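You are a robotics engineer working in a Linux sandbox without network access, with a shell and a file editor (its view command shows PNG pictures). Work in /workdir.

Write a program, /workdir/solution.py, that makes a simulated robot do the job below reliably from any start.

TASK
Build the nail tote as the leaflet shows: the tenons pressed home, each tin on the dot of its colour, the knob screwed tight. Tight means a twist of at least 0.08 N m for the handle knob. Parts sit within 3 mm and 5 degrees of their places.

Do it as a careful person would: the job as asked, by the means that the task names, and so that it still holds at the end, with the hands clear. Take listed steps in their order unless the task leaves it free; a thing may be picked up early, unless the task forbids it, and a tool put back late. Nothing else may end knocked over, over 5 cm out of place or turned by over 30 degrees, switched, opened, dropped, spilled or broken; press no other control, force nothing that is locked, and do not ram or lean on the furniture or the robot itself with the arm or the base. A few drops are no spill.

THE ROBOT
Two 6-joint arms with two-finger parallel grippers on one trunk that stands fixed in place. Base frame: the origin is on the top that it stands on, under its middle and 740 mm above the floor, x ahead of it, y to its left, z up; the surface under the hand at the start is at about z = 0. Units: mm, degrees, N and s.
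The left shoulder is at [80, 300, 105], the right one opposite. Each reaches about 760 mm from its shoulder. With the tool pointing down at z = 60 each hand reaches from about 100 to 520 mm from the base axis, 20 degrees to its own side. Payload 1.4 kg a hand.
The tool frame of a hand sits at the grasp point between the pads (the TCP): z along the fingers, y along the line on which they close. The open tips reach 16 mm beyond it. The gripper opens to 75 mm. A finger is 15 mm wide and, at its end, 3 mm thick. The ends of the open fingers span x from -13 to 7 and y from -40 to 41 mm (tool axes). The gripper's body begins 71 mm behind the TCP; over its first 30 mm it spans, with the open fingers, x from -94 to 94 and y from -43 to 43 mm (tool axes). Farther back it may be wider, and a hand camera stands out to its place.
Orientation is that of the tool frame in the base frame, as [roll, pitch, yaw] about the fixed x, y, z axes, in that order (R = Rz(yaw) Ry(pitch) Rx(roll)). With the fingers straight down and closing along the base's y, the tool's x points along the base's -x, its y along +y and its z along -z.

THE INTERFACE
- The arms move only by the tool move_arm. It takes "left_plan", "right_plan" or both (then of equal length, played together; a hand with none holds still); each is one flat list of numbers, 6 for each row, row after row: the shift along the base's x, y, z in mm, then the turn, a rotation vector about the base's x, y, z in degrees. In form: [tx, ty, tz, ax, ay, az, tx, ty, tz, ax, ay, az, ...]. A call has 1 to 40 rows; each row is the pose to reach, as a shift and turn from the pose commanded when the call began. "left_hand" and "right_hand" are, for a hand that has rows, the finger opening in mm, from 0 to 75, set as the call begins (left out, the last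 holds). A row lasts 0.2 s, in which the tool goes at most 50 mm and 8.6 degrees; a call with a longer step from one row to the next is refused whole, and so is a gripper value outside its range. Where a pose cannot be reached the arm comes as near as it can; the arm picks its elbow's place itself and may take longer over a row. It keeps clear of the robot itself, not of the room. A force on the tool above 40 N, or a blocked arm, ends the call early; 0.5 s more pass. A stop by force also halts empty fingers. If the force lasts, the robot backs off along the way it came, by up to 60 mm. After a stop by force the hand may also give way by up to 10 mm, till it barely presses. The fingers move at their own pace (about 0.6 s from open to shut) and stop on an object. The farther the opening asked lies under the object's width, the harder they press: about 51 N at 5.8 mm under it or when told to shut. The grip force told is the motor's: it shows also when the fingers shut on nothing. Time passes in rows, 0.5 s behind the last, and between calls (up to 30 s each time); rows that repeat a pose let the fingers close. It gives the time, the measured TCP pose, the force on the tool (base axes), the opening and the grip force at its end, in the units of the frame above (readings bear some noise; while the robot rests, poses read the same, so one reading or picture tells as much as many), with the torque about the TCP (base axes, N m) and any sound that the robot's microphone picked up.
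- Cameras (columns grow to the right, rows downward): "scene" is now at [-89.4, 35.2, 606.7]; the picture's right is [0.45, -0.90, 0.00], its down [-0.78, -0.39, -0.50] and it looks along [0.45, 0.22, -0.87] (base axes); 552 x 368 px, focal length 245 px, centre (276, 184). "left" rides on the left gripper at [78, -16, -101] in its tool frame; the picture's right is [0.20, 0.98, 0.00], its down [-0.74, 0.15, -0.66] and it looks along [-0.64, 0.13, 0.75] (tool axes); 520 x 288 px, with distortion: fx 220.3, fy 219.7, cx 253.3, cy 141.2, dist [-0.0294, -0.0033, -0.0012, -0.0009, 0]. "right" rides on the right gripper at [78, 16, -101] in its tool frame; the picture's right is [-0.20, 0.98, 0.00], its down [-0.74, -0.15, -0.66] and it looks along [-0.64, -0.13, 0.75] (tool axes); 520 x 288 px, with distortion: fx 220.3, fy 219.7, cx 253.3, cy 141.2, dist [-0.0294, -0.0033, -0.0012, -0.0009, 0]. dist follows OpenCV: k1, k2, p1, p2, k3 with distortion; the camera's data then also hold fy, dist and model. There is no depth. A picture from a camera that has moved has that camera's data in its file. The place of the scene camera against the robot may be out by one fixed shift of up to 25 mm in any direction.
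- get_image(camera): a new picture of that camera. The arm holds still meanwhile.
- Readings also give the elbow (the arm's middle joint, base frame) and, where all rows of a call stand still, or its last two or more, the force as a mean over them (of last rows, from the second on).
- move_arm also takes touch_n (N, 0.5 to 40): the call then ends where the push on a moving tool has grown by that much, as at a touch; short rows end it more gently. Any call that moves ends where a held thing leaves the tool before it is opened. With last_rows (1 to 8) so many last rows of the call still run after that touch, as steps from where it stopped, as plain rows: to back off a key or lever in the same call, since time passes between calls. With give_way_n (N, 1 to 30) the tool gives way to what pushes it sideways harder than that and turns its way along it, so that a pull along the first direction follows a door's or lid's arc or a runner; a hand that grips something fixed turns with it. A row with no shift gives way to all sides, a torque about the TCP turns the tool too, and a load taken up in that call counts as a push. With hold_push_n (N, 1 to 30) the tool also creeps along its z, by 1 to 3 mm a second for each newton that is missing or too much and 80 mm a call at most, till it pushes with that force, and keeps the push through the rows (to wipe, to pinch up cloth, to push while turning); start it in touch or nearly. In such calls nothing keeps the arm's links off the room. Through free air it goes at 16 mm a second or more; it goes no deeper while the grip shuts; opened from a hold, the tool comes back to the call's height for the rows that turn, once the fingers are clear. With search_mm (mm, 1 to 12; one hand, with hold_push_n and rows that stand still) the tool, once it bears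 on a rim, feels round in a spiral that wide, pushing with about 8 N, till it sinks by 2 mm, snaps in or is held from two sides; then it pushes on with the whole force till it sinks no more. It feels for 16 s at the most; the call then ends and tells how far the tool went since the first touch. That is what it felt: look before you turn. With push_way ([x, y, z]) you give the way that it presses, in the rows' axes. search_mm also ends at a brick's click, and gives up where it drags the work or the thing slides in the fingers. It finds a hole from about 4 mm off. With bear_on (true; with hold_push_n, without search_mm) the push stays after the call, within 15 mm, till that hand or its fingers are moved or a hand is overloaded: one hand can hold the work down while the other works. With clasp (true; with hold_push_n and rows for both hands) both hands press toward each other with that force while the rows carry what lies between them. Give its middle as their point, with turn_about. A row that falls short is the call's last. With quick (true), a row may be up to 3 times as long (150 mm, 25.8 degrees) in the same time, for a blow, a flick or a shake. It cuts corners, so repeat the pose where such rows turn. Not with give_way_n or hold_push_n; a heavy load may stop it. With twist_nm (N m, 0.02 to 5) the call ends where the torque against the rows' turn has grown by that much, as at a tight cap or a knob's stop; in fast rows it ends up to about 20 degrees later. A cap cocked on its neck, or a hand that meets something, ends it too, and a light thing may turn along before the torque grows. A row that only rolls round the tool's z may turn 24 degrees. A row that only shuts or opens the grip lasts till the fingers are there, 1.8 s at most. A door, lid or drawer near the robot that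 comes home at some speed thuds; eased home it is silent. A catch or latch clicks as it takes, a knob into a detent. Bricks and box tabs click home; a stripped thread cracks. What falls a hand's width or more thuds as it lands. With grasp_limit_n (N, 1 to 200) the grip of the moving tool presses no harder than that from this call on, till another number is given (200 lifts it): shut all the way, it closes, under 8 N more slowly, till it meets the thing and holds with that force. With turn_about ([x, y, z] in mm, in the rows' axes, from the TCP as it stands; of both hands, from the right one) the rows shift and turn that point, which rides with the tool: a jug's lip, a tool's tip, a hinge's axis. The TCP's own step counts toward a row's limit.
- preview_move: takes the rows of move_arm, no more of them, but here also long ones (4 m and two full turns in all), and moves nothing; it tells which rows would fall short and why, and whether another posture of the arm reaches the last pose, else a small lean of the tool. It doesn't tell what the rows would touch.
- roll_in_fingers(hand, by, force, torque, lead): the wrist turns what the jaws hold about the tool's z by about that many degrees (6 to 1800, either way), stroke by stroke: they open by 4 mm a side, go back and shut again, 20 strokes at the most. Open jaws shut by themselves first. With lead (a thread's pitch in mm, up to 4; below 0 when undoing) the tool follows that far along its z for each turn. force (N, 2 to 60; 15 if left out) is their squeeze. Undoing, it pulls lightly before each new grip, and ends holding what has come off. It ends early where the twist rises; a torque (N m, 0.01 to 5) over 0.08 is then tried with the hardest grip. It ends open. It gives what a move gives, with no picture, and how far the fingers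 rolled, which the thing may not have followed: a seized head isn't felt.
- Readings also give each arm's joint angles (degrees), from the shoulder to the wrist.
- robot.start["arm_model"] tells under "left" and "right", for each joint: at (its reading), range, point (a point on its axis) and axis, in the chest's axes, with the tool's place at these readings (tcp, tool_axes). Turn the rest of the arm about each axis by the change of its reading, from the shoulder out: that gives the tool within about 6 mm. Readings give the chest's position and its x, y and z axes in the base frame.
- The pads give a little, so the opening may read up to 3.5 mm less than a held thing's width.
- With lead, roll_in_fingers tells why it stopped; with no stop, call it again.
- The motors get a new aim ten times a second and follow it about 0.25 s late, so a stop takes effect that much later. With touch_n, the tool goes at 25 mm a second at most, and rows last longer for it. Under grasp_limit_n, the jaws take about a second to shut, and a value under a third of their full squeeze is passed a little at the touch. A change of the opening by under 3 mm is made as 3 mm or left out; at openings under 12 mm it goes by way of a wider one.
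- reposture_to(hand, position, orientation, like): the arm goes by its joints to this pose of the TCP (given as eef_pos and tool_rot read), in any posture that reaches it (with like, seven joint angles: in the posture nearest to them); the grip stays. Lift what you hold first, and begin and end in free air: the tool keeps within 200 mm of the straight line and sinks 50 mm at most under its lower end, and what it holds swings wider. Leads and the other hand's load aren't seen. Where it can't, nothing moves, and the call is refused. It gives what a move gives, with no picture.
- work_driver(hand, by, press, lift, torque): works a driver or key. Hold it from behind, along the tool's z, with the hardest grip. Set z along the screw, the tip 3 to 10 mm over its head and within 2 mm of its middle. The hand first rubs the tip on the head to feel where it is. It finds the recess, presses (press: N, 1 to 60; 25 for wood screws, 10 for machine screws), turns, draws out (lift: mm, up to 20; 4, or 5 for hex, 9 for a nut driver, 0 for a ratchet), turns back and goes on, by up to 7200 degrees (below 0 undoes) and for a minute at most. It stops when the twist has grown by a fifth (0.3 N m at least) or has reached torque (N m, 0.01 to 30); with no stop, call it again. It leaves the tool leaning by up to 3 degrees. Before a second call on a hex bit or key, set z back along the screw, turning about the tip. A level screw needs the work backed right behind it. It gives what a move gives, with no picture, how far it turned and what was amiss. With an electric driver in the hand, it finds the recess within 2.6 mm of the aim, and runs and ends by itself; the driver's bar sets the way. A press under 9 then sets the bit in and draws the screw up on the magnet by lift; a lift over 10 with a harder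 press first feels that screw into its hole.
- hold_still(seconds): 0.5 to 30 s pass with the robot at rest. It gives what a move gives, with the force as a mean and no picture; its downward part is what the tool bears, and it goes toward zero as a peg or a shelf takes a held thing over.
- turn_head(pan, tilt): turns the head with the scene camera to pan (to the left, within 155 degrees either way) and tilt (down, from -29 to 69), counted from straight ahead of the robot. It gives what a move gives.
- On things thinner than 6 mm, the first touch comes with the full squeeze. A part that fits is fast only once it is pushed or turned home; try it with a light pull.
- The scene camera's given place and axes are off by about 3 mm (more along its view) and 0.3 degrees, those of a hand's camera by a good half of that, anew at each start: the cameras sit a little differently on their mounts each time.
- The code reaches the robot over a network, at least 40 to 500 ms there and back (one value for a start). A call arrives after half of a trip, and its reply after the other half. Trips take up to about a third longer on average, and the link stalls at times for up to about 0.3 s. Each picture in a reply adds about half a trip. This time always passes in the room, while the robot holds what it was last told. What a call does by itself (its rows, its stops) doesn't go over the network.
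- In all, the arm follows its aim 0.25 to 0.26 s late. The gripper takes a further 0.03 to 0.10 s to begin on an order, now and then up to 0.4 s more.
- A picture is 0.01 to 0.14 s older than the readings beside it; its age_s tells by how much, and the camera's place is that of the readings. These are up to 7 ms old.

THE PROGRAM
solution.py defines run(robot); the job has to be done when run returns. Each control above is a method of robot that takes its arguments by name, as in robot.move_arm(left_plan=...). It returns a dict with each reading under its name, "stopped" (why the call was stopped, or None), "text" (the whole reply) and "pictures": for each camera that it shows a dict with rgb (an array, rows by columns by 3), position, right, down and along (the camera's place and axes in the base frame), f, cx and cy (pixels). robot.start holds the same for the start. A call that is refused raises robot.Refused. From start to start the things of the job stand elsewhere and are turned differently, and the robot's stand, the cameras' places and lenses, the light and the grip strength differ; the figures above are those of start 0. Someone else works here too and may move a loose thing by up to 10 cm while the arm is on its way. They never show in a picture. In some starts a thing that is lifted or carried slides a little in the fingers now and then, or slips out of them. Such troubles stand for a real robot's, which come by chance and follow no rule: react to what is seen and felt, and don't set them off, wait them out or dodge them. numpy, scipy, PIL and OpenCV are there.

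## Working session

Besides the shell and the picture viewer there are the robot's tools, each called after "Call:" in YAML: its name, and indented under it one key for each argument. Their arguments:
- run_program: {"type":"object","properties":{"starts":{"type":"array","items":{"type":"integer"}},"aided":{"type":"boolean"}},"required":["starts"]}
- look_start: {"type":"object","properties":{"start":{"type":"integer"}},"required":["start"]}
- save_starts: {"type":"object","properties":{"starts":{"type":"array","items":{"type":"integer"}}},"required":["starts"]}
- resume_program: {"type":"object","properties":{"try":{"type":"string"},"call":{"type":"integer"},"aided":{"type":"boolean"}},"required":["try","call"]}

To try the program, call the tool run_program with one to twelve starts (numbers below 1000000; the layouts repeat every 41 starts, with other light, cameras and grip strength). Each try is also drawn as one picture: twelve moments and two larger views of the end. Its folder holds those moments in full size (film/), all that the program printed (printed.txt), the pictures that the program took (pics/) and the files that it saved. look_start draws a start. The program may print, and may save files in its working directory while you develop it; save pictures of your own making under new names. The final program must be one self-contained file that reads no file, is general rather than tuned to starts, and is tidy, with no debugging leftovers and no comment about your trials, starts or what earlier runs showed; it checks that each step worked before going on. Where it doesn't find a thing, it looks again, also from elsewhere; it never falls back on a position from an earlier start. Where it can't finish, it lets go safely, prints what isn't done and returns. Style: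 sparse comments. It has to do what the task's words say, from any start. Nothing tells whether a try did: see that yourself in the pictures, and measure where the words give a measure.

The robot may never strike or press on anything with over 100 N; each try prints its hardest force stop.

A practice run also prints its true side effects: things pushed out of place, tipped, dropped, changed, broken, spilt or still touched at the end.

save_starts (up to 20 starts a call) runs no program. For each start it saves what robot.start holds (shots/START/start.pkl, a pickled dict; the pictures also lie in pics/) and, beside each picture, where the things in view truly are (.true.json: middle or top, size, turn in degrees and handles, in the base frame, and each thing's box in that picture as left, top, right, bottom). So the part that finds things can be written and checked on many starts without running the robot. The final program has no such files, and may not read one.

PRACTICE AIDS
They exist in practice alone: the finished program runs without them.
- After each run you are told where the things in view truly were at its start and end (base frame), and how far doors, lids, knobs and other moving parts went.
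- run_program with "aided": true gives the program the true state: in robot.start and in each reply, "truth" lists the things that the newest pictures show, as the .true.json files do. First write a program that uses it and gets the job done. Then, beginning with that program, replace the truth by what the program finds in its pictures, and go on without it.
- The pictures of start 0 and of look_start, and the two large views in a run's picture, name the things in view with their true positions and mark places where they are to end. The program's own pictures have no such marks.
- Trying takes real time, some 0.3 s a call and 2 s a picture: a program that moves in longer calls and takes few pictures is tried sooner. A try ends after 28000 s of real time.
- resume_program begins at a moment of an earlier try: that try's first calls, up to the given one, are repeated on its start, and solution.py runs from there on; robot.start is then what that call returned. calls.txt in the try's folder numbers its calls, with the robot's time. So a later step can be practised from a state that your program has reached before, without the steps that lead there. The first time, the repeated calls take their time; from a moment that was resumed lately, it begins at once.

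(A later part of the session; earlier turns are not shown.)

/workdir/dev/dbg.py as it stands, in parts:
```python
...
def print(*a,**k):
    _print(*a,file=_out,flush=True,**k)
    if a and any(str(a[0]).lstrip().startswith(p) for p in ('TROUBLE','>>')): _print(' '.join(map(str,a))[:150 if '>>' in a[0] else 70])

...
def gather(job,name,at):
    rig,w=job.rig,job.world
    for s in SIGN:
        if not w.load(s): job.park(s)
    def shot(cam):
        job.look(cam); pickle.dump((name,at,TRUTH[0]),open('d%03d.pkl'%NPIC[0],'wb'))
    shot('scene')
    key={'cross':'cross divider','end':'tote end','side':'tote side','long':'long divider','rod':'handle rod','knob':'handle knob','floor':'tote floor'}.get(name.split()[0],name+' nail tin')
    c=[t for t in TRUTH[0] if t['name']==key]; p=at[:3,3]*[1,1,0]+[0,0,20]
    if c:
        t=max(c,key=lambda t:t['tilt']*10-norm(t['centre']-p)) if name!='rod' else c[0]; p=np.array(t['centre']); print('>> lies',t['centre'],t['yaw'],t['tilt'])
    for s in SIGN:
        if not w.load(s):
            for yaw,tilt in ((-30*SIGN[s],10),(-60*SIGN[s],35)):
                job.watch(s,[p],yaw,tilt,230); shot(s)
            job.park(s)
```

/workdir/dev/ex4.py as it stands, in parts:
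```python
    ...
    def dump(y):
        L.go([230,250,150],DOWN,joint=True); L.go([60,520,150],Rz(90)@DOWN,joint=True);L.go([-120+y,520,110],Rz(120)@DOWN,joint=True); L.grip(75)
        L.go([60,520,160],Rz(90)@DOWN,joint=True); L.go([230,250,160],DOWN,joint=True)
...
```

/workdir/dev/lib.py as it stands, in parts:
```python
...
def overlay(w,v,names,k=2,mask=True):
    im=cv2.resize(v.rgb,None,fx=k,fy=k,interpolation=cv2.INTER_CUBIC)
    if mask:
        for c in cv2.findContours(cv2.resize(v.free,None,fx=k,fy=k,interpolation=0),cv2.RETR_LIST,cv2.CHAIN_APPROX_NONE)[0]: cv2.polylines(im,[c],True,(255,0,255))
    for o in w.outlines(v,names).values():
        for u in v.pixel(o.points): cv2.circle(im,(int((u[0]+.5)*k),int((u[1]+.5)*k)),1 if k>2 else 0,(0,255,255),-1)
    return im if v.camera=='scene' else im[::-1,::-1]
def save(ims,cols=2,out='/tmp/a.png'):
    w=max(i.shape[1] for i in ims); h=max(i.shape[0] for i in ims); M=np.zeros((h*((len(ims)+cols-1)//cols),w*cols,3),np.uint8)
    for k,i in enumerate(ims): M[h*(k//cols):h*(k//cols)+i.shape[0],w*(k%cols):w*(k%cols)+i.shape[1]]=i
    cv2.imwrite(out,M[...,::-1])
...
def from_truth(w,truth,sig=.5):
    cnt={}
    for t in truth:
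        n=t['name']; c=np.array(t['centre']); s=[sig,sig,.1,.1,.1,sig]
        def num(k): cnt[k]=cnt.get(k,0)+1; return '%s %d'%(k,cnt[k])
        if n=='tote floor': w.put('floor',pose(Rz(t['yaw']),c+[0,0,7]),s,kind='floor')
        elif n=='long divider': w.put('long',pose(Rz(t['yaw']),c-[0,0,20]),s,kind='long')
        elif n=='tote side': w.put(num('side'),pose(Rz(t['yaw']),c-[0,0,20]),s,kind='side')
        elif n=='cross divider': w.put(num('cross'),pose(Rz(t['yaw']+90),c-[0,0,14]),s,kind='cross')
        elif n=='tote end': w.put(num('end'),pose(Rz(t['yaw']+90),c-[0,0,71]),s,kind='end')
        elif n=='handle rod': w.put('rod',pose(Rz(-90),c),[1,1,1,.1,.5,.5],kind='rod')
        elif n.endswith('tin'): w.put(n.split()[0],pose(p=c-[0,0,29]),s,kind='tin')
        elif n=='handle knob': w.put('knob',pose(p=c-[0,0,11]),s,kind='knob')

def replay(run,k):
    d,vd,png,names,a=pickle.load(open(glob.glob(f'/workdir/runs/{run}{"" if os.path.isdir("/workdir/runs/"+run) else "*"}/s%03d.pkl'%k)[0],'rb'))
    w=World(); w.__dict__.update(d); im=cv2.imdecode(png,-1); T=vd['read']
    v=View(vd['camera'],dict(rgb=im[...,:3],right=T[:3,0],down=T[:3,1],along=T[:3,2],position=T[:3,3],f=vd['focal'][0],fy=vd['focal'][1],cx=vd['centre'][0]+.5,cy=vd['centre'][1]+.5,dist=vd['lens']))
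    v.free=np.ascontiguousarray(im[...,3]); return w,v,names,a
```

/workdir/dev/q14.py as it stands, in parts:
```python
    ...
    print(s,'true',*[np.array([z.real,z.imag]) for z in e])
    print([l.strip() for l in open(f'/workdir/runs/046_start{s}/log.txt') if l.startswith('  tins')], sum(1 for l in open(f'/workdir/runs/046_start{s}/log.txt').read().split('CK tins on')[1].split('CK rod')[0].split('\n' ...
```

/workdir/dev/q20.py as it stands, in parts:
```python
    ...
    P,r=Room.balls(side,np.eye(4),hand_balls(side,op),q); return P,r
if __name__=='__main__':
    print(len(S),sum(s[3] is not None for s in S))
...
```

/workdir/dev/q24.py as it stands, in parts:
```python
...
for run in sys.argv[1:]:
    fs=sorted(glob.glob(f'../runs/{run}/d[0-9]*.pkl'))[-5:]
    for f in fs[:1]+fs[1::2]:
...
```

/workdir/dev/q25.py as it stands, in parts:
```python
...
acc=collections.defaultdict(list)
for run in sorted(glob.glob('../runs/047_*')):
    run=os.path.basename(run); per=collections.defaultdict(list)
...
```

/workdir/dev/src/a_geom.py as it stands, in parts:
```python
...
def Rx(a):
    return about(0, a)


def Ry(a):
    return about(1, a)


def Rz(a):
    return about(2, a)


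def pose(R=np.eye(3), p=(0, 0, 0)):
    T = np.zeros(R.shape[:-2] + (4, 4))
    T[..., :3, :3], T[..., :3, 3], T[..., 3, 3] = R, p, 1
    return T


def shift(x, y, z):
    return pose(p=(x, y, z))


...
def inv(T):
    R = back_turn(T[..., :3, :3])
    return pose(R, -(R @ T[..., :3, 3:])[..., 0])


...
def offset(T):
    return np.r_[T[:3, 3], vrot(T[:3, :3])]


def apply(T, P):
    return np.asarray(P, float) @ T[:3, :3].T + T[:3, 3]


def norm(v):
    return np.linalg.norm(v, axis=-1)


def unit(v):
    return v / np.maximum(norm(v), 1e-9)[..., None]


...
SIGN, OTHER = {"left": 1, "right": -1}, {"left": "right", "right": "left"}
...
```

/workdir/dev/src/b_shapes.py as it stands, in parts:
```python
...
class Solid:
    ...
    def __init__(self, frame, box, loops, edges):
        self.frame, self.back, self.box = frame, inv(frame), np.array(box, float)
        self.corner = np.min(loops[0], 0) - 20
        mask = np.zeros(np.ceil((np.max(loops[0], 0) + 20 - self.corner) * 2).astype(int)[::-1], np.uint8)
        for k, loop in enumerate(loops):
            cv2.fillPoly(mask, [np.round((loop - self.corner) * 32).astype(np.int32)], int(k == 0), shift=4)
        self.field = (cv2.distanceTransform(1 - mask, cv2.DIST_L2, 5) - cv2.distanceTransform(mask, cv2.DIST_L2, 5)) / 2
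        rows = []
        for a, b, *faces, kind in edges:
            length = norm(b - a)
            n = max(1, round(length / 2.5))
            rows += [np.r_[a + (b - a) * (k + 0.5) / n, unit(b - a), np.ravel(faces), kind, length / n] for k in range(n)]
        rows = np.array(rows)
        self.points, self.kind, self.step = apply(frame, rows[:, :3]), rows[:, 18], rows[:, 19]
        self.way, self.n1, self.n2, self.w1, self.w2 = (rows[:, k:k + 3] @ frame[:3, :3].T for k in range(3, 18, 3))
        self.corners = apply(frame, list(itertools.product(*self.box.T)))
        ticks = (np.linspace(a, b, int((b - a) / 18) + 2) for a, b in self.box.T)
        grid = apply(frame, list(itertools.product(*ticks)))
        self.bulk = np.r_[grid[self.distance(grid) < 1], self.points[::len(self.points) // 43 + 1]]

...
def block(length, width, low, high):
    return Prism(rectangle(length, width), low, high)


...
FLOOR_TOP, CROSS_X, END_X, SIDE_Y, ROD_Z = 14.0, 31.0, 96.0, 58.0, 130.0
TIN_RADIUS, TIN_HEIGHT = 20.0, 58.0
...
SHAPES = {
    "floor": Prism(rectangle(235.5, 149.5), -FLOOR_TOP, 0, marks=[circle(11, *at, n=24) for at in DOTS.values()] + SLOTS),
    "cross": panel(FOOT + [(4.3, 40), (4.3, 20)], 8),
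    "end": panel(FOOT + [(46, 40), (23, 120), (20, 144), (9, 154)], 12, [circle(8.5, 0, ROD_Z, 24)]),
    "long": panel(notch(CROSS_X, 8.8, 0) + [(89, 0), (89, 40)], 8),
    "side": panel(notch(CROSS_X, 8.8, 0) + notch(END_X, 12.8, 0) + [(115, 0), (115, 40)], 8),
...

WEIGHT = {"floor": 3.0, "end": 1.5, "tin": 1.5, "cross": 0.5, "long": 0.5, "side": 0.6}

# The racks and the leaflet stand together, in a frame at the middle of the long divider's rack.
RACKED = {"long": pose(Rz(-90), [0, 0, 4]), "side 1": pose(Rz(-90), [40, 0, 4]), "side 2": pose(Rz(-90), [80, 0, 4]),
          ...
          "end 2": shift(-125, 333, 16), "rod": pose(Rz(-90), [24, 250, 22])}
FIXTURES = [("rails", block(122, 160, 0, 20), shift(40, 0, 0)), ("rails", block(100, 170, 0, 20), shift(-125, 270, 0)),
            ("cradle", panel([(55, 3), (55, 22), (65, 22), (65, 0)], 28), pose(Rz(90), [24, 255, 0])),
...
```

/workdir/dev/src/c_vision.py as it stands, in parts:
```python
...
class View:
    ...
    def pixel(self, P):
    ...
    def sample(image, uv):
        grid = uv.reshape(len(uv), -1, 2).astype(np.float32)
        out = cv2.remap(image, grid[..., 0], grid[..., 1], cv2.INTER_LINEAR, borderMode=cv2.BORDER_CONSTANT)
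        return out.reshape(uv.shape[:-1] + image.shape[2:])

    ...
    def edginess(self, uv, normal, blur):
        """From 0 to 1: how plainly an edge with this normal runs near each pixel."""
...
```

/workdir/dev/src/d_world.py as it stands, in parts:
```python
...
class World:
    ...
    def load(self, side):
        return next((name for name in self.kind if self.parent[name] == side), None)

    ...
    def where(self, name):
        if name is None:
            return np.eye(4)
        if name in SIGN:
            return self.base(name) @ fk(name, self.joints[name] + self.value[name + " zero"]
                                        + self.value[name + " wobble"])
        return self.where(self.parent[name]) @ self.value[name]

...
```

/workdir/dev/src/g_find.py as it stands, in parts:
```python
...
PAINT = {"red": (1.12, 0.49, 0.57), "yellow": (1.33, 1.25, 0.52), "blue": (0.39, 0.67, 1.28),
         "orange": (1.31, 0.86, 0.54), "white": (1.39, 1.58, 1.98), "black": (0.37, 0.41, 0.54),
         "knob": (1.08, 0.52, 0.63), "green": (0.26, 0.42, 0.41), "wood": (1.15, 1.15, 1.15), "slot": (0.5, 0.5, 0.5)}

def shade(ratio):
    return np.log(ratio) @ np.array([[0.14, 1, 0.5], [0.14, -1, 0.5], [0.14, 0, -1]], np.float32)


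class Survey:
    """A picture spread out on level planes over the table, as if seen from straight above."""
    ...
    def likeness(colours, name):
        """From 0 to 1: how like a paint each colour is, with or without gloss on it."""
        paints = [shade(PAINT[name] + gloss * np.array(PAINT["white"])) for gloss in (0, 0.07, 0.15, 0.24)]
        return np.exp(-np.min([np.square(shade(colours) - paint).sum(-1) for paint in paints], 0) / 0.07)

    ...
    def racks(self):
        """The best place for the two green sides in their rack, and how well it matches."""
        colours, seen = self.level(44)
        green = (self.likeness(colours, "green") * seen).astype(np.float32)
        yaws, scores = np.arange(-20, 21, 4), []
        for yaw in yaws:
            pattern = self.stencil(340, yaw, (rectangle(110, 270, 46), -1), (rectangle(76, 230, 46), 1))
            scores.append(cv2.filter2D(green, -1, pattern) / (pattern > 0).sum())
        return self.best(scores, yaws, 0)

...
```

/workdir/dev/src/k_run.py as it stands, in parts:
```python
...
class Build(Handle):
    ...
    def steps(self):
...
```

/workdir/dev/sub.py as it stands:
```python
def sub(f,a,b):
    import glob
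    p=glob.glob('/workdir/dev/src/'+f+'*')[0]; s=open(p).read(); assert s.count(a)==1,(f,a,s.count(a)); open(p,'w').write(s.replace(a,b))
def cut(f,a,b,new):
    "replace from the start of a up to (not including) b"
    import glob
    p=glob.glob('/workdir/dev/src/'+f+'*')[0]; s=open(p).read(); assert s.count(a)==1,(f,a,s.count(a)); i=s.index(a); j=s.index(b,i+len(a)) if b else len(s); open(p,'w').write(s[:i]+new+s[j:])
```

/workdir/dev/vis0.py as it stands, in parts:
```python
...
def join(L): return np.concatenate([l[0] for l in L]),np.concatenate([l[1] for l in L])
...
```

```bash
cd /workdir/dev; python3 - <<'E'
from sub import *
sub('b_','''        self.corners = apply(frame, list(''','''        inward = np.r_[self.w1, self.w2]
        self.skin = np.tile(self.points, (2, 1)) + unit(inward) * np.minimum(0.4 * norm(inward), 5)[:, None]
        self.corners = apply(frame, list(''')
sub('b_','block(122, 160, 0, 20)','block(122, 160, 0, 24)')
sub('b_','block(100, 170, 0, 20)','block(100, 170, 0, 24)')
sub('g_','''"green": (0.26, 0.42, 0.41), "wood": (1.15, 1.15, 1.15), "slot": (0.5, 0.5, 0.5)}''','''"side": (0.26, 0.42, 0.41), "end": (0.5, 0.45, 0.47), "slot": (0.5, 0.5, 0.5)}
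BEECH, IN_SHADOW = (1.12, 1.08, 1.05), (0.66, 0.6, 0.52)''')
sub('g_','self.likeness(colours, "green")','self.likeness(colours, "side")')
open('src/g_find.py','a').write('''class Search:
    """Tries many poses of one thing against some pictures, by its edges and its paint."""

    def __init__(self, world, name):
        self.world, self.name, self.shape, self.views = world, name, SHAPES[world.kind[name]], []
        self.random = np.random.default_rng(len(world.P))
        skin = self.shape.skin
        self.label = (world.kind[name] == "tin") & (abs(skin[:, 2] - 22.25) < 12.25) & (norm(skin[:, :2]) > 19)

    def add(self, view):
        """Keeps a picture, its camera's pose, and how like the thing's paint and its label each pixel is."""
        world = self.world
        colours = shade((view.rgb + np.float32(8)) / Survey(world, view).bare)

        def like(paint):
            tints = shade(np.multiply(paint, [(1, 1, 1), np.sqrt(IN_SHADOW), IN_SHADOW]) + [[0], [0.04], [0.1]] * np.array(paint).std())
            return np.exp(-np.square(colours[:, :, None] - tints).sum(-1).min(-1) / 0.05)

        own = PAINT.get(self.name) or PAINT.get(world.kind[self.name], BEECH)
        paints = np.dstack([like(own), like(PAINT["white"])])
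        paints = paints / (paints + like((1, 1, 1))[..., None] + 0.1) * view.free[..., None]
        self.views.append((view, inv(world.eye(view)), paints.astype(np.float32)))

    def visible(self, shown, count):
        """About so many of the points shown for each pose, as indices of pose and point."""
        share = count * len(shown) / max(shown.sum(), 1)
        return np.nonzero(shown & (np.arange(shown.shape[1]) * 0.618034 % 1 < share))

    def score(self, poses, blur, count):
        shape, n, total = self.shape, len(poses), 0
        normals = np.r_[shape.n1, shape.n2]
        for view, back, paints in self.views:
            T = back @ poses
            eye = inv(T)[:, :3, 3]
            facing = (eye @ normals.T - (shape.skin * normals).sum(1)) / norm(eye)[:, None]
            front1, front2 = np.split(facing > 0, 2, 1)
            k, i = self.visible((front1 != front2) | (front1 & (shape.kind > 0)), count)
            uv, ahead = (view.pixel(np.einsum("nab,nb->na", T[k, :3, :3], P) + T[k, :3, 3])
                         for P in (shape.points[i], shape.points[i] + shape.way[i]))
            weight = norm(ahead - uv) * shape.step[i] * np.where(front1[k, i] == front2[k, i], 0.4, 1)
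            edges = view.edginess(uv, unit(ahead - uv)[:, ::-1] * [-1, 1], blur)
            total += (1 + blur / 2) * np.bincount(k, weight * edges, n) / (np.bincount(k, weight, n) + 1e-6)
            k, i = self.visible(facing > 0.2, count / 2)
            uv = view.pixel(np.einsum("nab,nb->na", T[k, :3, :3], shape.skin[i]) + T[k, :3, 3])
            paint = view.sample(paints, uv)[np.arange(len(i)), self.label[i] * 1]
            total += np.bincount(k, facing[k, i] * paint, n) / (np.bincount(k, facing[k, i], n) + 1e-6)
        return total / len(self.views)

    def best(self, poses, jitter, sizes=(1, 0.8, 0.6, 0.4, 0.3, 0.2, 0.15, 0.1)):
        """Improves the most promising of these poses by ever smaller random steps."""
        for size in sizes:
            blur = 1.0 + round(2 * size)
            chunks = np.array_split(poses, len(poses) // 1000 + 1)
            scores = np.concatenate([self.score(chunk, blur, 120 - 70 * size) for chunk in chunks])
            corners, kept = poses[:, :3] @ np.c_[self.shape.box, [1, 1]].T, []
            best = poses[scores.argmax()], scores.max()
            for _ in range(int(6 + 50 * size)):
                kept.append(scores.argmax())
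                scores[abs(corners - corners[kept[-1]]).max((1, 2)) < 16 * size] = -9
            poses = np.r_[poses[kept], jitter(np.repeat(poses[kept], 3000 // len(kept), 0), size)]
        return best

    def turns(self, sigma, n):
        a, b, c = self.random.normal(size=(3, n)) * np.array(sigma)[:, None]
        return Rz(c) @ Ry(b) @ Rx(a)

    def at_rest(self, near, seeds):
        """The best pose for a thing that has fallen near a place; seeds are poses that are likely as well."""
        random, middle = self.random, self.shape.box.mean(0) @ self.shape.frame[:3, :3].T

        def jitter(poses, size):
            n = len(poses)
            some = random.random((n, 1)) < 0.5
            turned = np.where(some[..., None], self.turns([12 * size] * 3, n), self.turns([0, 0, 12 * size], n)) @ poses[:, :3, :3]
            way = random.normal(size=(n, 3)) * [8, 8, 8] * size
            poses = pose(turned, poses[:, :3, 3] + way + (poses[:, :3, :3] - turned) @ middle)
            poses[:, 2, 3] -= np.minimum((poses[:, 2, :3] @ self.shape.bulk.T).min(1) + poses[:, 2, 3], 0)
            return poses

        n, rests = 40000, np.array(RESTS[self.world.kind[self.name]])
        poses = pose(Rz(random.uniform(0, 360, n))) @ rests[random.integers(len(rests), size=n)]
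        poses[:, :2, 3] = near[:2] + random.normal(size=(n, 2)) * random.choice([50, 110], (n, 1)) - poses[:, :2, :3] @ middle
        poses[:, 2, 3] += random.choice([0, 0, 0, FLOOR_TOP, 24, FLOOR_TOP + 40], n)
        return self.best(np.r_[poses, seeds, jitter(np.repeat(seeds, 300, 0), 0.7)], jitter)

    def in_hand(self):
        """The best pose for a thing that may have slid and turned between the pads."""
        tool = self.world.where(self.world.parent[self.name])

        def jitter(poses, size):
            slide = self.random.normal(size=(len(poses), 3)) * [3, 0, 3] * size
            return tool @ pose(self.turns([0, 5 * size, 0], len(poses)), slide) @ inv(tool) @ poses

        return self.best(jitter(np.repeat([self.world.where(self.name)], 4000, 0), 3), jitter, (0.7, 0.4, 0.2, 0.1))


''')
sub('b_','''WEIGHT = {''','''# How each kind can rest on the table: as the job takes it first, then tipped over.
RESTS = {"floor": [shift(0, 0, FLOOR_TOP)], "rod": [pose(Ry(1.4), [0, 0, 10.5])],
         "tin": [np.eye(4), pose(Rx(90), [0, TIN_HEIGHT / 2, TIN_RADIUS]), pose(Rx(180), [0, 0, TIN_HEIGHT])],
         "knob": [np.eye(4), pose(Rx(90), [0, 8, 14]), pose(Rx(180), [0, 0, 22])],
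         "cross": [shift(0, 0, 12), pose(Rx(90), [0, 14, 4])], "end": [shift(0, 0, 12), pose(Rx(90), [0, 60, 6])],
         "long": [np.eye(4), pose(Rx(90), [0, 20, 4])], "side": [np.eye(4), pose(Rx(90), [0, 20, 4])]}
WEIGHT = {''')
sub('c_','''        grid = uv.reshape(len(uv), -1, 2).astype(np.float32)
        out = cv2.remap(image, grid[..., 0], grid[..., 1], cv2.INTER_LINEAR, borderMode=cv2.BORDER_CONSTANT)
        return out.reshape(uv.shape[:-1] + image.shape[2:])''','''        n = uv.size // 2
        grid = np.resize(uv.astype(np.float32), (n // 100 + 1, 100, 2))
        out = cv2.remap(image, grid, None, cv2.INTER_LINEAR, borderMode=cv2.BORDER_CONSTANT)
        return out.reshape(-1, *image.shape[2:])[:n].reshape(uv.shape[:-1] + image.shape[2:])''')
E
tail -c 300 src/g_find.py | cat -A | tail -5
cat > q26.py <<'E'
from lib import *
import sys,collections
KEY={'cross':'cross divider','end':'tote end','side':'tote side','long':'long divider','rod':'handle rod','knob':'handle knob','floor':'tote floor'}
def cases(pat='*'):
    for run in sorted(glob.glob(f'../runs/{pat}')):
        G=collections.OrderedDict()
        for f in sorted(glob.glob(run+'/d[0-9]*.pkl')):
            name,at,tr=pickle.load(open(f,'rb')); G.setdefault((name,tuple(at[:3,3])),[]).append((int(f[-7:-4]),tr,at))
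        for (name,_),L in G.items(): yield os.path.basename(run),name,L
if __name__=='__main__':
  ims=[]
  for run,name,L in cases(sys.argv[1] if len(sys.argv)>1 else '*'):
    if name=='knob' and run<'049': continue
    at=L[0][2]; S=None; seeds=[at]; out=[]
    for k,tr,_ in L[:4]:
        w,v,_,_=replay(run,k)
        if S is None: S=Search(w,name)
        S.world=w; S.add(v); t0=time.time(); T,s=S.at_rest(at[:3,3],np.array(seeds)); seeds.append(T)
        mid=apply(T@S.shape.frame,S.shape.box.mean(0)); c=[t for t in tr if t['name']==KEY.get(name.split()[0],name+' nail tin')]
        t=min(c,key=lambda t:norm(t['centre']-mid)) if c else None
        out.append('%s %.2f e%.0f t%.0f/%s %.0fs'%(v.camera[0],s,norm(t['centre']-mid) if t else -1,np.degrees(np.arccos(T[2,2])),t and t['tilt'],time.time()-t0))
    print(run,name,' | '.join(out),flush=True)
    w.value[name]=T; w.parent[name]=None; ims.append(overlay(w,v,[name],1,False))
  save(ims,3)
E
python3 q26.py
```

```text
            return tool @ pose(self.turns([0, 5 * size, 0], len(poses)), slide) @ inv(tool) @ poses$
$
        return self.best(jitter(np.repeat([self.world.where(self.name)], 4000, 0), 3), jitter, (0.7, 0.4, 0.2, 0.1))$
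$
$Traceback (most recent call last):
  File "/workdir/dev/q26.py", line 18, in <module>
    S.world=w; S.add(v); t0=time.time(); T,s=S.at_rest(at[:3,3],np.array(seeds)); seeds.append(T)
               ~~~~~^^^
  File "all.py", line 1300, in add
  File "all.py", line 1296, in like
TypeError: can't multiply sequence by non-int of type 'numpy.float64'
```

```bash
cd /workdir/dev; python3 - <<'E'
from sub import *
cut('g_','            tints = shade(','            return np.exp(-np.square(colours[:, :, None]','''            tints = shade(np.array([np.multiply(paint, light) + gloss for light in LIGHTS for gloss in (0, 0.13)]))
''')
sub('g_','BEECH, IN_SHADOW = (1.12, 1.08, 1.05), (0.66, 0.6, 0.52)','BEECH, LIGHTS = (1.12, 1.08, 1.05), ((1, 1, 1), (0.8, 0.76, 0.7), (0.62, 0.56, 0.48))')
E
python3 q26.py
```

```text
042_start11 blue s 1.88 e15 t51/0 2s | l 1.62 e13 t60/0 4s | l 1.28 e15 t60/0 6s
042_start12 orange s 1.75 e50 t32/0 2s | l 1.47 e10 t42/0 4s | l 1.03 e7 t44/0 5s | r 0.99 e8 t28/0 7s
046_start20 red s 1.71 e21 t33/0 2s | l 1.56 e11 t42/0 4s | l 1.22 e12 t41/0 5s | r 1.23 e9 t41/0 7s
046_start4 end 2 s 1.07 e10 t90/90 2s | l 1.02 e8 t90/90 3s | l 0.95 e9 t90/90 5s | r 0.92 e9 t90/90 6s
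047_start16 floor s 1.44 e11 t0/0 2s | l 1.23 e13 t0/0 3s | l 1.08 e12 t0/0 5s | r 0.95 e13 t0/0 7s
047_start16 floor s 1.45 e12 t0/0 2s | l 1.23 e13 t0/0 4s | l 1.07 e13 t0/0 5s | r 1.05 e13 t0/0 7s
047_start25 end 1 s 0.98 e7 t89/90 2s | l 0.88 e10 t90/90 4s | l 0.83 e9 t90/90 5s | r 0.86 e10 t91/90 7s
```

View /tmp/a.png

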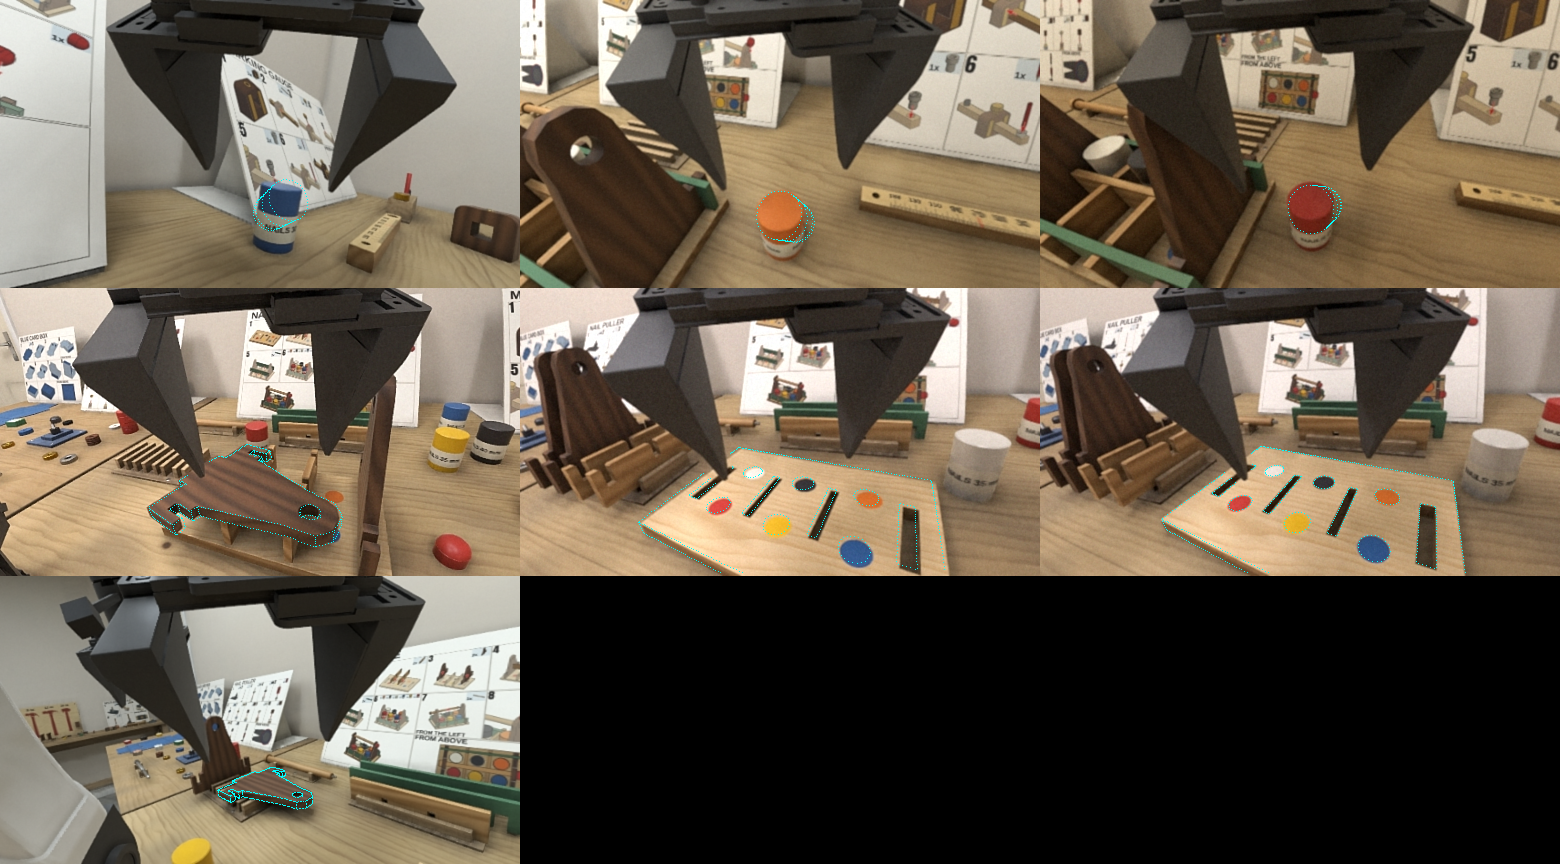

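```bash
cd /workdir/dev; python3 - <<'E'
from sub import *
cut('g_','class Search:',None,'''class Search:
    """Tries many poses of one thing against some pictures, by its edges and its paint."""

    def __init__(self, world, name):
        self.world, self.name, self.kind, self.views = world, name, world.kind[name], []
        self.shape = shape = SHAPES[self.kind]
        self.random, self.normals = np.random.default_rng(world.draws()), np.r_[shape.n1, shape.n2]
        self.label = (self.kind == "tin") & (abs(shape.skin[:, 2] - 22.25) < 12.25) & (norm(shape.skin[:, :2]) > 19)
        self.usual = [np.sum(weights) / 100 for weights in self.weights(300 * unit(self.random.normal(size=(100, 3))))]

    def add(self, view):
        """Keeps a picture, its camera's pose, and how like the thing's paint and its label each pixel is."""
        colours = shade((view.rgb + np.float32(8)) / Survey(self.world, view).bare)

        def like(paint):
            tints = shade(np.array([np.multiply(paint, light) + gloss for light in LIGHTS for gloss in (0, 0.13)]))
            return np.exp(-np.square(colours[:, :, None] - tints).sum(-1).min(-1) / 0.05)

        paints = np.dstack([like(PAINT.get(self.name) or PAINT.get(self.kind, BEECH)), like(LABEL)])
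        paints = (paints / (paints + like((1, 1, 1))[..., None] + 0.1) - 0.3) * view.free[..., None]
        self.views.append((view, inv(self.world.eye(view)), paints.astype(np.float32)))

    def weights(self, eyes):
        """How much each edge point and each point of the skin shows to these eyes."""
        facing = (eyes @ self.normals.T - (self.shape.skin * self.normals).sum(1)) / norm(eyes)[:, None]
        front1, front2 = np.split(facing > 0, 2, 1)
        return (front1 != front2) + 0.4 * (front1 & front2 & (self.shape.kind > 0)), facing * (facing > 0.15)

    def score(self, poses, blur, count):
        shape, total = self.shape, 0
        for view, back, paints in self.views:
            T = back @ poses

            def pixels(P):
                return view.pixel(np.einsum("nab,nb->na", T[k, :3, :3], P) + T[k, :3, 3])

            for weights, usual, edges in zip(self.weights(inv(T)[:, :3, 3]), self.usual, (True, False)):
                share = min(count / usual / (1 if edges else 4), 1)
                k, i = np.nonzero((weights > 0) & (np.arange(weights.shape[1]) * 0.618034 % 1 < share))
                if edges:
                    uv = pixels(shape.points[i])
                    along = pixels(shape.points[i] + shape.way[i]) - uv
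                    value = view.edginess(uv, unit(along)[:, ::-1] * [-1, 1], blur) * (1 + blur / 2) - 0.1
                    value *= norm(along) * T[k, 2, 3].clip(30, 900) / view.focal[0]
                else:
                    value = view.sample(paints, pixels(shape.skin[i]))[np.arange(len(i)), self.label[i] * 1]
                total += np.bincount(k, weights[k, i] * value, len(T)) / share / usual
        return total / len(self.views)

    def best(self, poses, jitter, cost, sizes):
        """Improves the most promising of these poses by ever smaller random steps."""
        for size in sizes:
            chunks = np.array_split(poses, len(poses) // 1000 + 1)
            scores = np.concatenate([self.score(chunk, 1.0 + round(2 * size), 120 - 70 * size) for chunk in chunks])
            scores -= cost(poses)
            best, kept = (poses[scores.argmax()], scores.max()), []
            corners = poses[:, :3] @ np.c_[self.shape.corners[[0, -1]], [1, 1]].T
            for _ in range(int(6 + 50 * size)):
                kept.append(scores.argmax())
                scores[abs(corners - corners[kept[-1]]).max((1, 2)) < 16 * size] = -9
            poses = np.r_[poses[kept], jitter(np.repeat(poses[kept], 3000 // len(kept), 0), size)]
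        return best

    def turns(self, sigma, n):
        a, b, c = self.random.normal(size=(3, n)) * np.array(sigma)[:, None]
        return Rz(c) @ Ry(b) @ Rx(a)

    def at_rest(self, near, seeds):
        """The best pose for a thing that has fallen near a place; seeds are poses that are likely as well."""
        random, middle, rests = self.random, self.shape.corners.mean(0), np.array(RESTS[self.kind])

        def jitter(poses, size):
            n = len(poses)
            tilts = (random.random(n) < 0.4)[:, None, None]
            R = np.where(tilts, self.turns([12 * size] * 3, n), self.turns([0, 0, 12 * size], n)) @ poses[:, :3, :3]
            way = random.normal(size=(n, 3)) * 8 * size
            poses = pose(R, poses[:, :3, 3] + way + (poses[:, :3, :3] - R) @ middle)
            poses[:, 2, 3] -= np.minimum((poses[:, 2, :3] @ self.shape.bulk.T).min(1) + poses[:, 2, 3], 0)
            return poses

        def cost(poses):
            return 0.12 * np.tanh(np.min([askew(self.kind, poses, rest) for rest in rests], 0) / 15)

        n = 40000
        poses = pose(Rz(random.uniform(0, 360, n))) @ rests[random.integers(len(rests), size=n)]
        poses[:, :2, 3] = near[:2] + random.normal(size=(n, 2)) * random.choice([50, 110], (n, 1)) - poses[:, :2, :3] @ middle
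        poses[:, 2, 3] += random.choice([0, 0, 0, FLOOR_TOP, 24, FLOOR_TOP + 40], n)
        poses = np.r_[poses, seeds, jitter(np.repeat(seeds, 300, 0), 0.7)]
        return self.best(poses, jitter, cost, (1, 0.8, 0.6, 0.4, 0.3, 0.2, 0.15, 0.1))

    def in_hand(self):
        """The best pose for a thing that may have slid and turned between the pads."""
        tool, T = self.world.where(self.world.parent[self.name]), self.world.where(self.name)

        def jitter(poses, size):
            slide = self.random.normal(size=(len(poses), 3)) * [3, 0, 3] * size
            return tool @ pose(self.turns([0, 5 * size, 0], len(poses)), slide) @ inv(tool) @ poses

        def cost(poses):
            return 0.03 * np.tanh(norm(poses - T).sum(1) / 10)

        return self.best(np.r_[[T], jitter(np.repeat([T], 4000, 0), 3)], jitter, cost, (0.7, 0.4, 0.2, 0.1))


''')
sub('g_','BEECH, LIGHTS = (1.12, 1.08, 1.05), ((1, 1, 1), (0.8, 0.76, 0.7), (0.62, 0.56, 0.48))','''BEECH, LABEL = (1.12, 1.08, 1.05), (1.3, 1.5, 1.85)
LIGHTS = ((1, 1, 1), (0.8, 0.76, 0.7), (0.62, 0.56, 0.48))''')
sub('g_','np.random.default_rng(world.draws())','np.random.default_rng(int(world.P.trace() * 1000))')
sub('b_','''# The racks and the leaflet''','''
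def askew(kind, T, rest):
    """By how many degrees a pose is tilted from a way of resting."""
    axis = 0 if kind == "rod" else 1 if kind in ("cross", "end", "long", "side") and rest[2, 1] > 0.5 else 2
    rise = T[..., 2, axis] if axis != 1 else abs(T[..., 2, 1])
    return np.degrees(abs(np.arcsin(np.clip(rise, -1, 1)) - np.arcsin(rest[2, axis])))


# The racks and the leaflet''')
E
python3 q26.py
```

```text
042_start11 blue s 0.84 e10 t0/0 2s | l 0.81 e18 t0/0 5s | l 0.66 e16 t0/0 7s
042_start12 orange s 0.68 e14 t0/0 2s | l 0.67 e17 t0/0 5s | l 0.37 e17 t0/0 7s | r 0.43 e17 t0/0 9s
046_start20 red s 0.65 e9 t0/0 2s | l 0.73 e11 t0/0 5s | l 0.71 e10 t0/0 8s | r 0.68 e10 t0/0 10s
046_start4 end 2 s 0.69 e10 t90/90 2s | l 0.67 e9 t90/90 4s | l 0.60 e8 t90/90 6s | r 0.57 e9 t90/90 8s
047_start16 floor s 1.29 e12 t0/0 3s | l 1.07 e12 t0/0 6s | l 0.89 e12 t0/0 9s | r 0.72 e13 t0/0 12s
047_start16 floor s 1.29 e12 t0/0 3s | l 1.06 e13 t0/0 6s | l 0.87 e13 t0/0 9s | r 0.84 e13 t0/0 12s
047_start25 end 1 s 0.66 e15 t90/90 2s | l 0.59 e10 t90/90 4s | l 0.53 e10 t90/90 6s | r 0.56 e10 t90/90 8s
```

```bash
cd /workdir/dev; python3 - <<'E'
from sub import *
cut('b_','\ndef askew(kind','# The racks and the leaflet','')
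sub('g_','''            return 0.12 * np.tanh(np.min([askew(self.kind, poses, rest) for rest in rests], 0) / 15)''','''            slopes = [np.arcsin(np.minimum(abs(T[:, 2] @ self.shape.frame[:, 2]), 1)) for T in (poses, rests)]
            return 0.12 * np.tanh(4 * abs(slopes[0][:, None] - slopes[1]).min(1))''')
sub('b_','pose(Rx(90), [0, TIN_HEIGHT / 2, TIN_RADIUS])','pose(Ry(90), [-TIN_HEIGHT / 2, 0, TIN_RADIUS])')
sub('b_','pose(Rx(90), [0, 8, 14])','pose(Ry(90), [-8, 0, 14])')
E
cat > q27.py <<'E'
from lib import *
import collections,re
acc=collections.defaultdict(list); low=[]
for run in sorted(glob.glob('../runs/047_*')+glob.glob('../runs/046_*')):
    for l in open(run+'/log.txt'):
        p=l.split()
        if p[:1]==['see'] and p[2] in 'lr':
            d=pickle.load(open(run+'/s%03d.pkl'%int(p[1]),'rb'))[0]; sh=dict(zip(p[3::2],map(float,p[4::2])))
            for n,par in d['parent'].items():
                if par and par[0]==p[2] and par in SIGN:
                    s=sh.get(n.replace(' ',''),-1); acc[d['kind'][n]].append(s)
                    if s<.3: low.append((os.path.basename(run),int(p[1]),n,s))
for k,v in acc.items(): print(k,len(v),np.percentile(v,[1,5,10,25,50,90]))
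pickle.dump(low,open('/tmp/low.pkl','wb')); print(len(low))
for run,k,n,s in low[::max(1,len(low)//24)]:
    w,v,names,a=replay(run,k); w.tone=getattr(w,'tone',{})
    S=Search(w,n); S.add(v); t0=time.time(); T,sc=S.in_hand(); tool=w.where(w.parent[n])
    print(run,k,n,s,'score %.2f -> %.2f'%(S.score(w.where(n)[None],1.,110)[0],sc),offset(inv(tool)@T@inv(w.where(n))@tool)[[0,2,4]].round(1),'%.1fs'%(time.time()-t0))
E
python3 q27.py
```

```text
tin 386 [0.23 0.32 0.36 0.42 0.49 0.59]
floor 18 [0.67 0.69 0.7  0.72 0.74 0.78]
cross 85 [0.06 0.15 0.18 0.3  0.58 0.7 ]
end 80 [0.25 0.45 0.55 0.61 0.67 0.77]
long 40 [-1.   -1.   -1.   -1.   -1.    0.68]
side 83 [0.49 0.52 0.54 0.6  0.65 0.72]
rod 362 [0.35 0.4  0.44 0.52 0.62 0.81]
knob 82 [-1.   -1.   -1.   -1.    0.41  0.81]
95
046_start0 71 long -1 score -0.08 -> -0.04 [ 3.7  3.8 62.3] 0.5s
046_start0 210 knob -1 score nan -> nan [0. 0. 0.] 0.4s
046_start1 75 long -1 score -0.08 -> -0.02 [-2.2 18.3 63.6] 0.5s
046_start1 115 black 0.23 score 0.15 -> 0.23 [-2.5  1.   5.8] 0.6s
046_start10 73 long -1 score -0.08 -> -0.02 [12.8 -5.2 62.5] 0.5s
046_start10 191 knob -1 score nan -> nan [-0.  0.  0.] 0.4s
046_start2 79 long -1 score -0.09 -> -0.04 [ 6.3 -8.  59.2] 0.5s
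046_start2 156 rod -1 score -0.02 -> -0.01 [ -0.7   8.6 -61.1] 1.2s
046_start2 187 knob -1 score nan -> nan [-0. -0. -0.] 0.4s
046_start20 72 end 2 0.27 score 0.00 -> 0.17 [16.1 13.9  5.9] 0.6s
046_start20 96 long -1 score -0.07 -> -0.01 [ 4.   9.2 64.6] 0.5s
046_start20 233 knob -1 score nan -> nan [ 0. -0. -0.] 0.4s
046_start22 69 long -1 score -0.09 -> -0.03 [ 2.1  7.1 64.4] 0.5s
046_start5 66 long -1 score -0.07 -> -0.02 [14.3 -5.7 52.4] 0.5s
046_start5 197 knob -1 score nan -> nan [-0.  0. -0.] 0.4s
046_start6 37 cross 1 0.29 score -0.00 -> 0.07 [-23.1   4.7  21.3] 0.5s
046_start6 75 long -1 score -0.07 -> -0.02 [-3.1 19.8 61.2] 0.5s
047_start12 54 cross 2 0.04 score -0.07 -> 0.05 [-30.9   3.5 -16.3] 0.5s
047_start12 60 cross 2 0.15 score -0.04 -> 0.00 [  0.  -10.5 -56.8] 0.5s
047_start12 68 cross 2 0.16 score -0.00 -> 0.01 [-9.1 10.  12.8] 0.5s
047_start13 195 knob -1 score -0.08 -> -0.07 [-10.9   4.6  45.7] 0.4s
047_start14 132 yellow 0.23 score 0.23 -> 0.27 [  8.2  24.3 -29. ] 0.6s
047_start14 206 knob -1 score 0.00 -> 0.07 [-12.1  32.4 -26.9] 0.4s
047_start15 79 long -1 score -0.08 -> -0.04 [10.7  3.9 60.2] 0.5s
047_start16 95 long -1 score -0.07 -> -0.03 [ 1.8  6.1 55. ] 0.5s
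047_start16 224 knob -1 score -0.08 -> -0.00 [15.7 -1.  53. ] 0.4s
047_start17 194 knob 0.29 score 0.31 -> 0.53 [  7.8   3.2 -36.4] 0.4s
047_start17 200 knob -1 score -0.08 -> -0.05 [16.4 -2.4 39.9] 0.4s
047_start3 65 long -1 score -0.09 -> -0.02 [15.1  3.7 75.2] 0.4s
047_start3 193 knob -1 score -0.08 -> -0.03 [16.4  0.5 45.8] 0.4s
047_start8 144 red 0.2 score 0.02 -> 0.16 [ -6.6  12.1 -21.1] 0.6s
047_start8 193 knob -1 score -0.08 -> -0.03 [12.9  9.9 42.8] 0.4s
numpy/_core/fromnumeric.py:3860: RuntimeWarning: Mean of empty slice.
  return _methods._mean(a, axis=axis, dtype=dtype,
numpy/_core/_methods.py:136: RuntimeWarning: invalid value encountered in divide
  ret = um.true_divide(
```

```bash
cd /workdir/dev; sed -n '/CK cross 2/,/CK end 1/p' ../runs/047_start12/log.txt | cut -c1-150 | head -50; cat > q28.py <<'E'
from lib import *
import sys
ims=[]
for a in sys.argv[1:]:
    run,k,n=a.split(':'); n=n.replace('_',' '); w,v,names,_=replay(run,int(k)); ims.append(overlay(w,v,[n],1,False))
save(ims,3)
E
python3 q28.py 047_start12:{53,54,55,56,60,61}:cross_2 046_start6:37:cross_1 046_start20:72:end_2 046_start0:71:long
```

```text
== CK cross 2 call 145 pic 51 t 235.0
  see 52 l floor 0.39 long 0.49 side1 0.58 side2 0.70 cross2 0.42 end1 0.24 end2 0.40 rod 0.14
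  see 53 l long 0.32 side1 0.53 side2 0.62 cross2 0.46 end1 0.44 end2 0.63 rod 0.14
  pick cross 2 left [ -1.7   0.7 -21.7] [0.4 0.2 1.9] [0.2 0.1 1.1] 14.1
  grip left 0 7.0 59.1
  see 54 l floor 0.79 long 0.72 side1 0.50 side2 0.66 cross1 0.63 cross2 0.04 rod 0.22
  see 55 r floor 0.57 long 0.28 side1 0.40 side2 0.41 cross1 0.22 cross2 0.16 end1 0.56
  see 56 l floor 0.81 long 0.70 side1 0.46 cross1 0.57 cross2 0.06 rod 0.29
  see 57 r floor 0.50 long 0.07 side1 0.16 side2 0.32 cross1 0.02 cross2 0.12 end1 0.06
  tenon (1, 1, 1) [-21.8 -21.3 -21.4] [-7.3 -6.2 39.3 -3.5  7.2  1.4]
  see 58 l floor 0.73 long 0.55 side1 0.63 side2 0.66 cross1 0.62 cross2 0.12 rod 0.24
  see 59 r floor 0.48 long 0.27 side1 0.41 side2 0.39 cross1 0.27 cross2 0.17 end1 0.71
  tenon (-1, -1, 1) [-5.8 -6.1 -6.7] [ 7.2 -7.3 22.3 -2.3 -7.5  0.6]
  see 60 l floor 0.78 long 0.68 side1 0.56 side2 0.87 cross1 0.57 cross2 0.15 rod 0.32
  see 61 r floor 0.56 long 0.22 side1 0.38 side2 0.43 cross1 0.31 cross2 0.14 end1 0.73
  tenon (-1, 1, 1) [-1.8 -1.7  0.2] [ 4.5  0.4 15.8 -1.1 -6.   0.1]
  see 62 l floor 0.78 long 0.79 side1 0.47 side2 0.87 cross1 0.55 cross2 0.15 rod 0.28
  see 63 r floor 0.63 long 0.28 side1 0.34 side2 0.42 cross1 0.41 cross2 0.16 end1 0.61
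  tenon (1, 1, 1) [-10.6 -10.2  -9.4] [ 0.4 -5.2 26.  -2.5  5.5  0.8]
  see 64 l floor 0.76 long 0.71 side1 0.66 side2 0.65 cross1 0.64 cross2 0.32 rod 0.26
  see 65 r floor 0.56 long 0.36 side1 0.40 side2 0.41 cross1 0.59 cross2 0.16 end1 0.60
  tenon (-1, -1, 1) [-3.8 -4.1 -4.4] [ 8.4 -6.  20.4 -1.3 -8.3  0.3]
  see 66 l floor 0.81 long 0.77 side1 0.58 side2 0.79 cross1 0.55 cross2 0.19 rod 0.29
  see 67 r floor 0.62 long 0.25 side1 0.36 side2 0.43 cross1 0.32 cross2 0.16 end1 0.67
  tenon (-1, 1, 1) [-5.  -2.8  1.3 -0.4 -5.9 -4.6] [ 0.2 -1.5 19.3 -0.9 -0.9  0.2]
  see 68 l floor 0.82 long 0.80 side1 0.54 side2 0.75 cross1 0.58 cross2 0.16 rod 0.27
  see 69 r floor 0.62 long 0.27 side1 0.35 side2 0.43 cross1 0.59 cross2 0.17 end1 0.64
  tenon (1, 1, 1) [-10.  -10.2  -8.4] [-0.4 -1.8 24.6 -1.4  5.   0.4]
  TROUBLE the cross 2 does not go in 69 [('fit_panel', 1665), ('insert_panel', 1691)]
  see 70 s floor 0.82 long 0.81 side1 0.35 side2 0.87 cross1 0.60 cross2 0.33 end1 0.63 end2 0.69 rod 0.35
  TROUBLE the left arm cannot stand there 70 [('fit_panel', 1665), ('insert_panel', 1684), ('go', 1362), ('go', 1078)]
  see 71 s floor 0.84 long 0.82 side1 0.35 side2 0.87 cross1 0.67 cross2 0.38 end1 0.63 end2 0.68 rod 0.35
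  TROUBLE the left arm cannot stand there 71 [('fit_panel', 1665), ('insert_panel', 1684), ('go', 1362), ('go', 1078)]
  see 72 s floor 0.83 long 0.81 side1 0.34 side2 0.86 cross1 0.66 cross2 0.38 end1 0.63 end2 0.68 rod 0.35
  TROUBLE the left arm cannot stand there 72 [('fit_panel', 1665), ('insert_panel', 1684), ('go', 1362), ('go', 1078)]
  see 73 s floor 0.81 long 0.82 side1 0.35 side2 0.86 cross1 0.65 cross2 0.40 end1 0.63 end2 0.69 rod 0.36
  TROUBLE the left arm cannot stand there 73 [('fit_panel', 1665), ('insert_panel', 1684), ('go', 1362), ('go', 1078)]
  see 74 s floor 0.78 long 0.82 side1 0.34 side2 0.87 cross1 0.62 cross2 0.34 end1 0.63 end2 0.68 rod 0.36
  TROUBLE the left arm cannot stand there 74 [('fit_panel', 1665), ('insert_panel', 1684), ('go', 1362), ('go', 1078)]
>> verdict lon 139.8 sid 126.0 sid 158.8 red 129.1 yel 192.9 blu 210.9 whi 363.4 bla 172.5 ora 140.6 rod 377.3 cro 0.5 cro 16.0 end 274.2 end 316.2 kn
Traceback (most recent call last):
  File "solution.py", line 1359, in go
    self.rig.go(side, T, **options)
    ~~~~~~~~~~~^^^^^^^^^^^^^^^^^^^^
  File "solution.py", line 1078, in go
    raise Blocked(f"the {side} arm cannot stand there")
<run_path>.Blocked: the left arm cannot stand there

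During handling of the above exception, another exception occurred:
```

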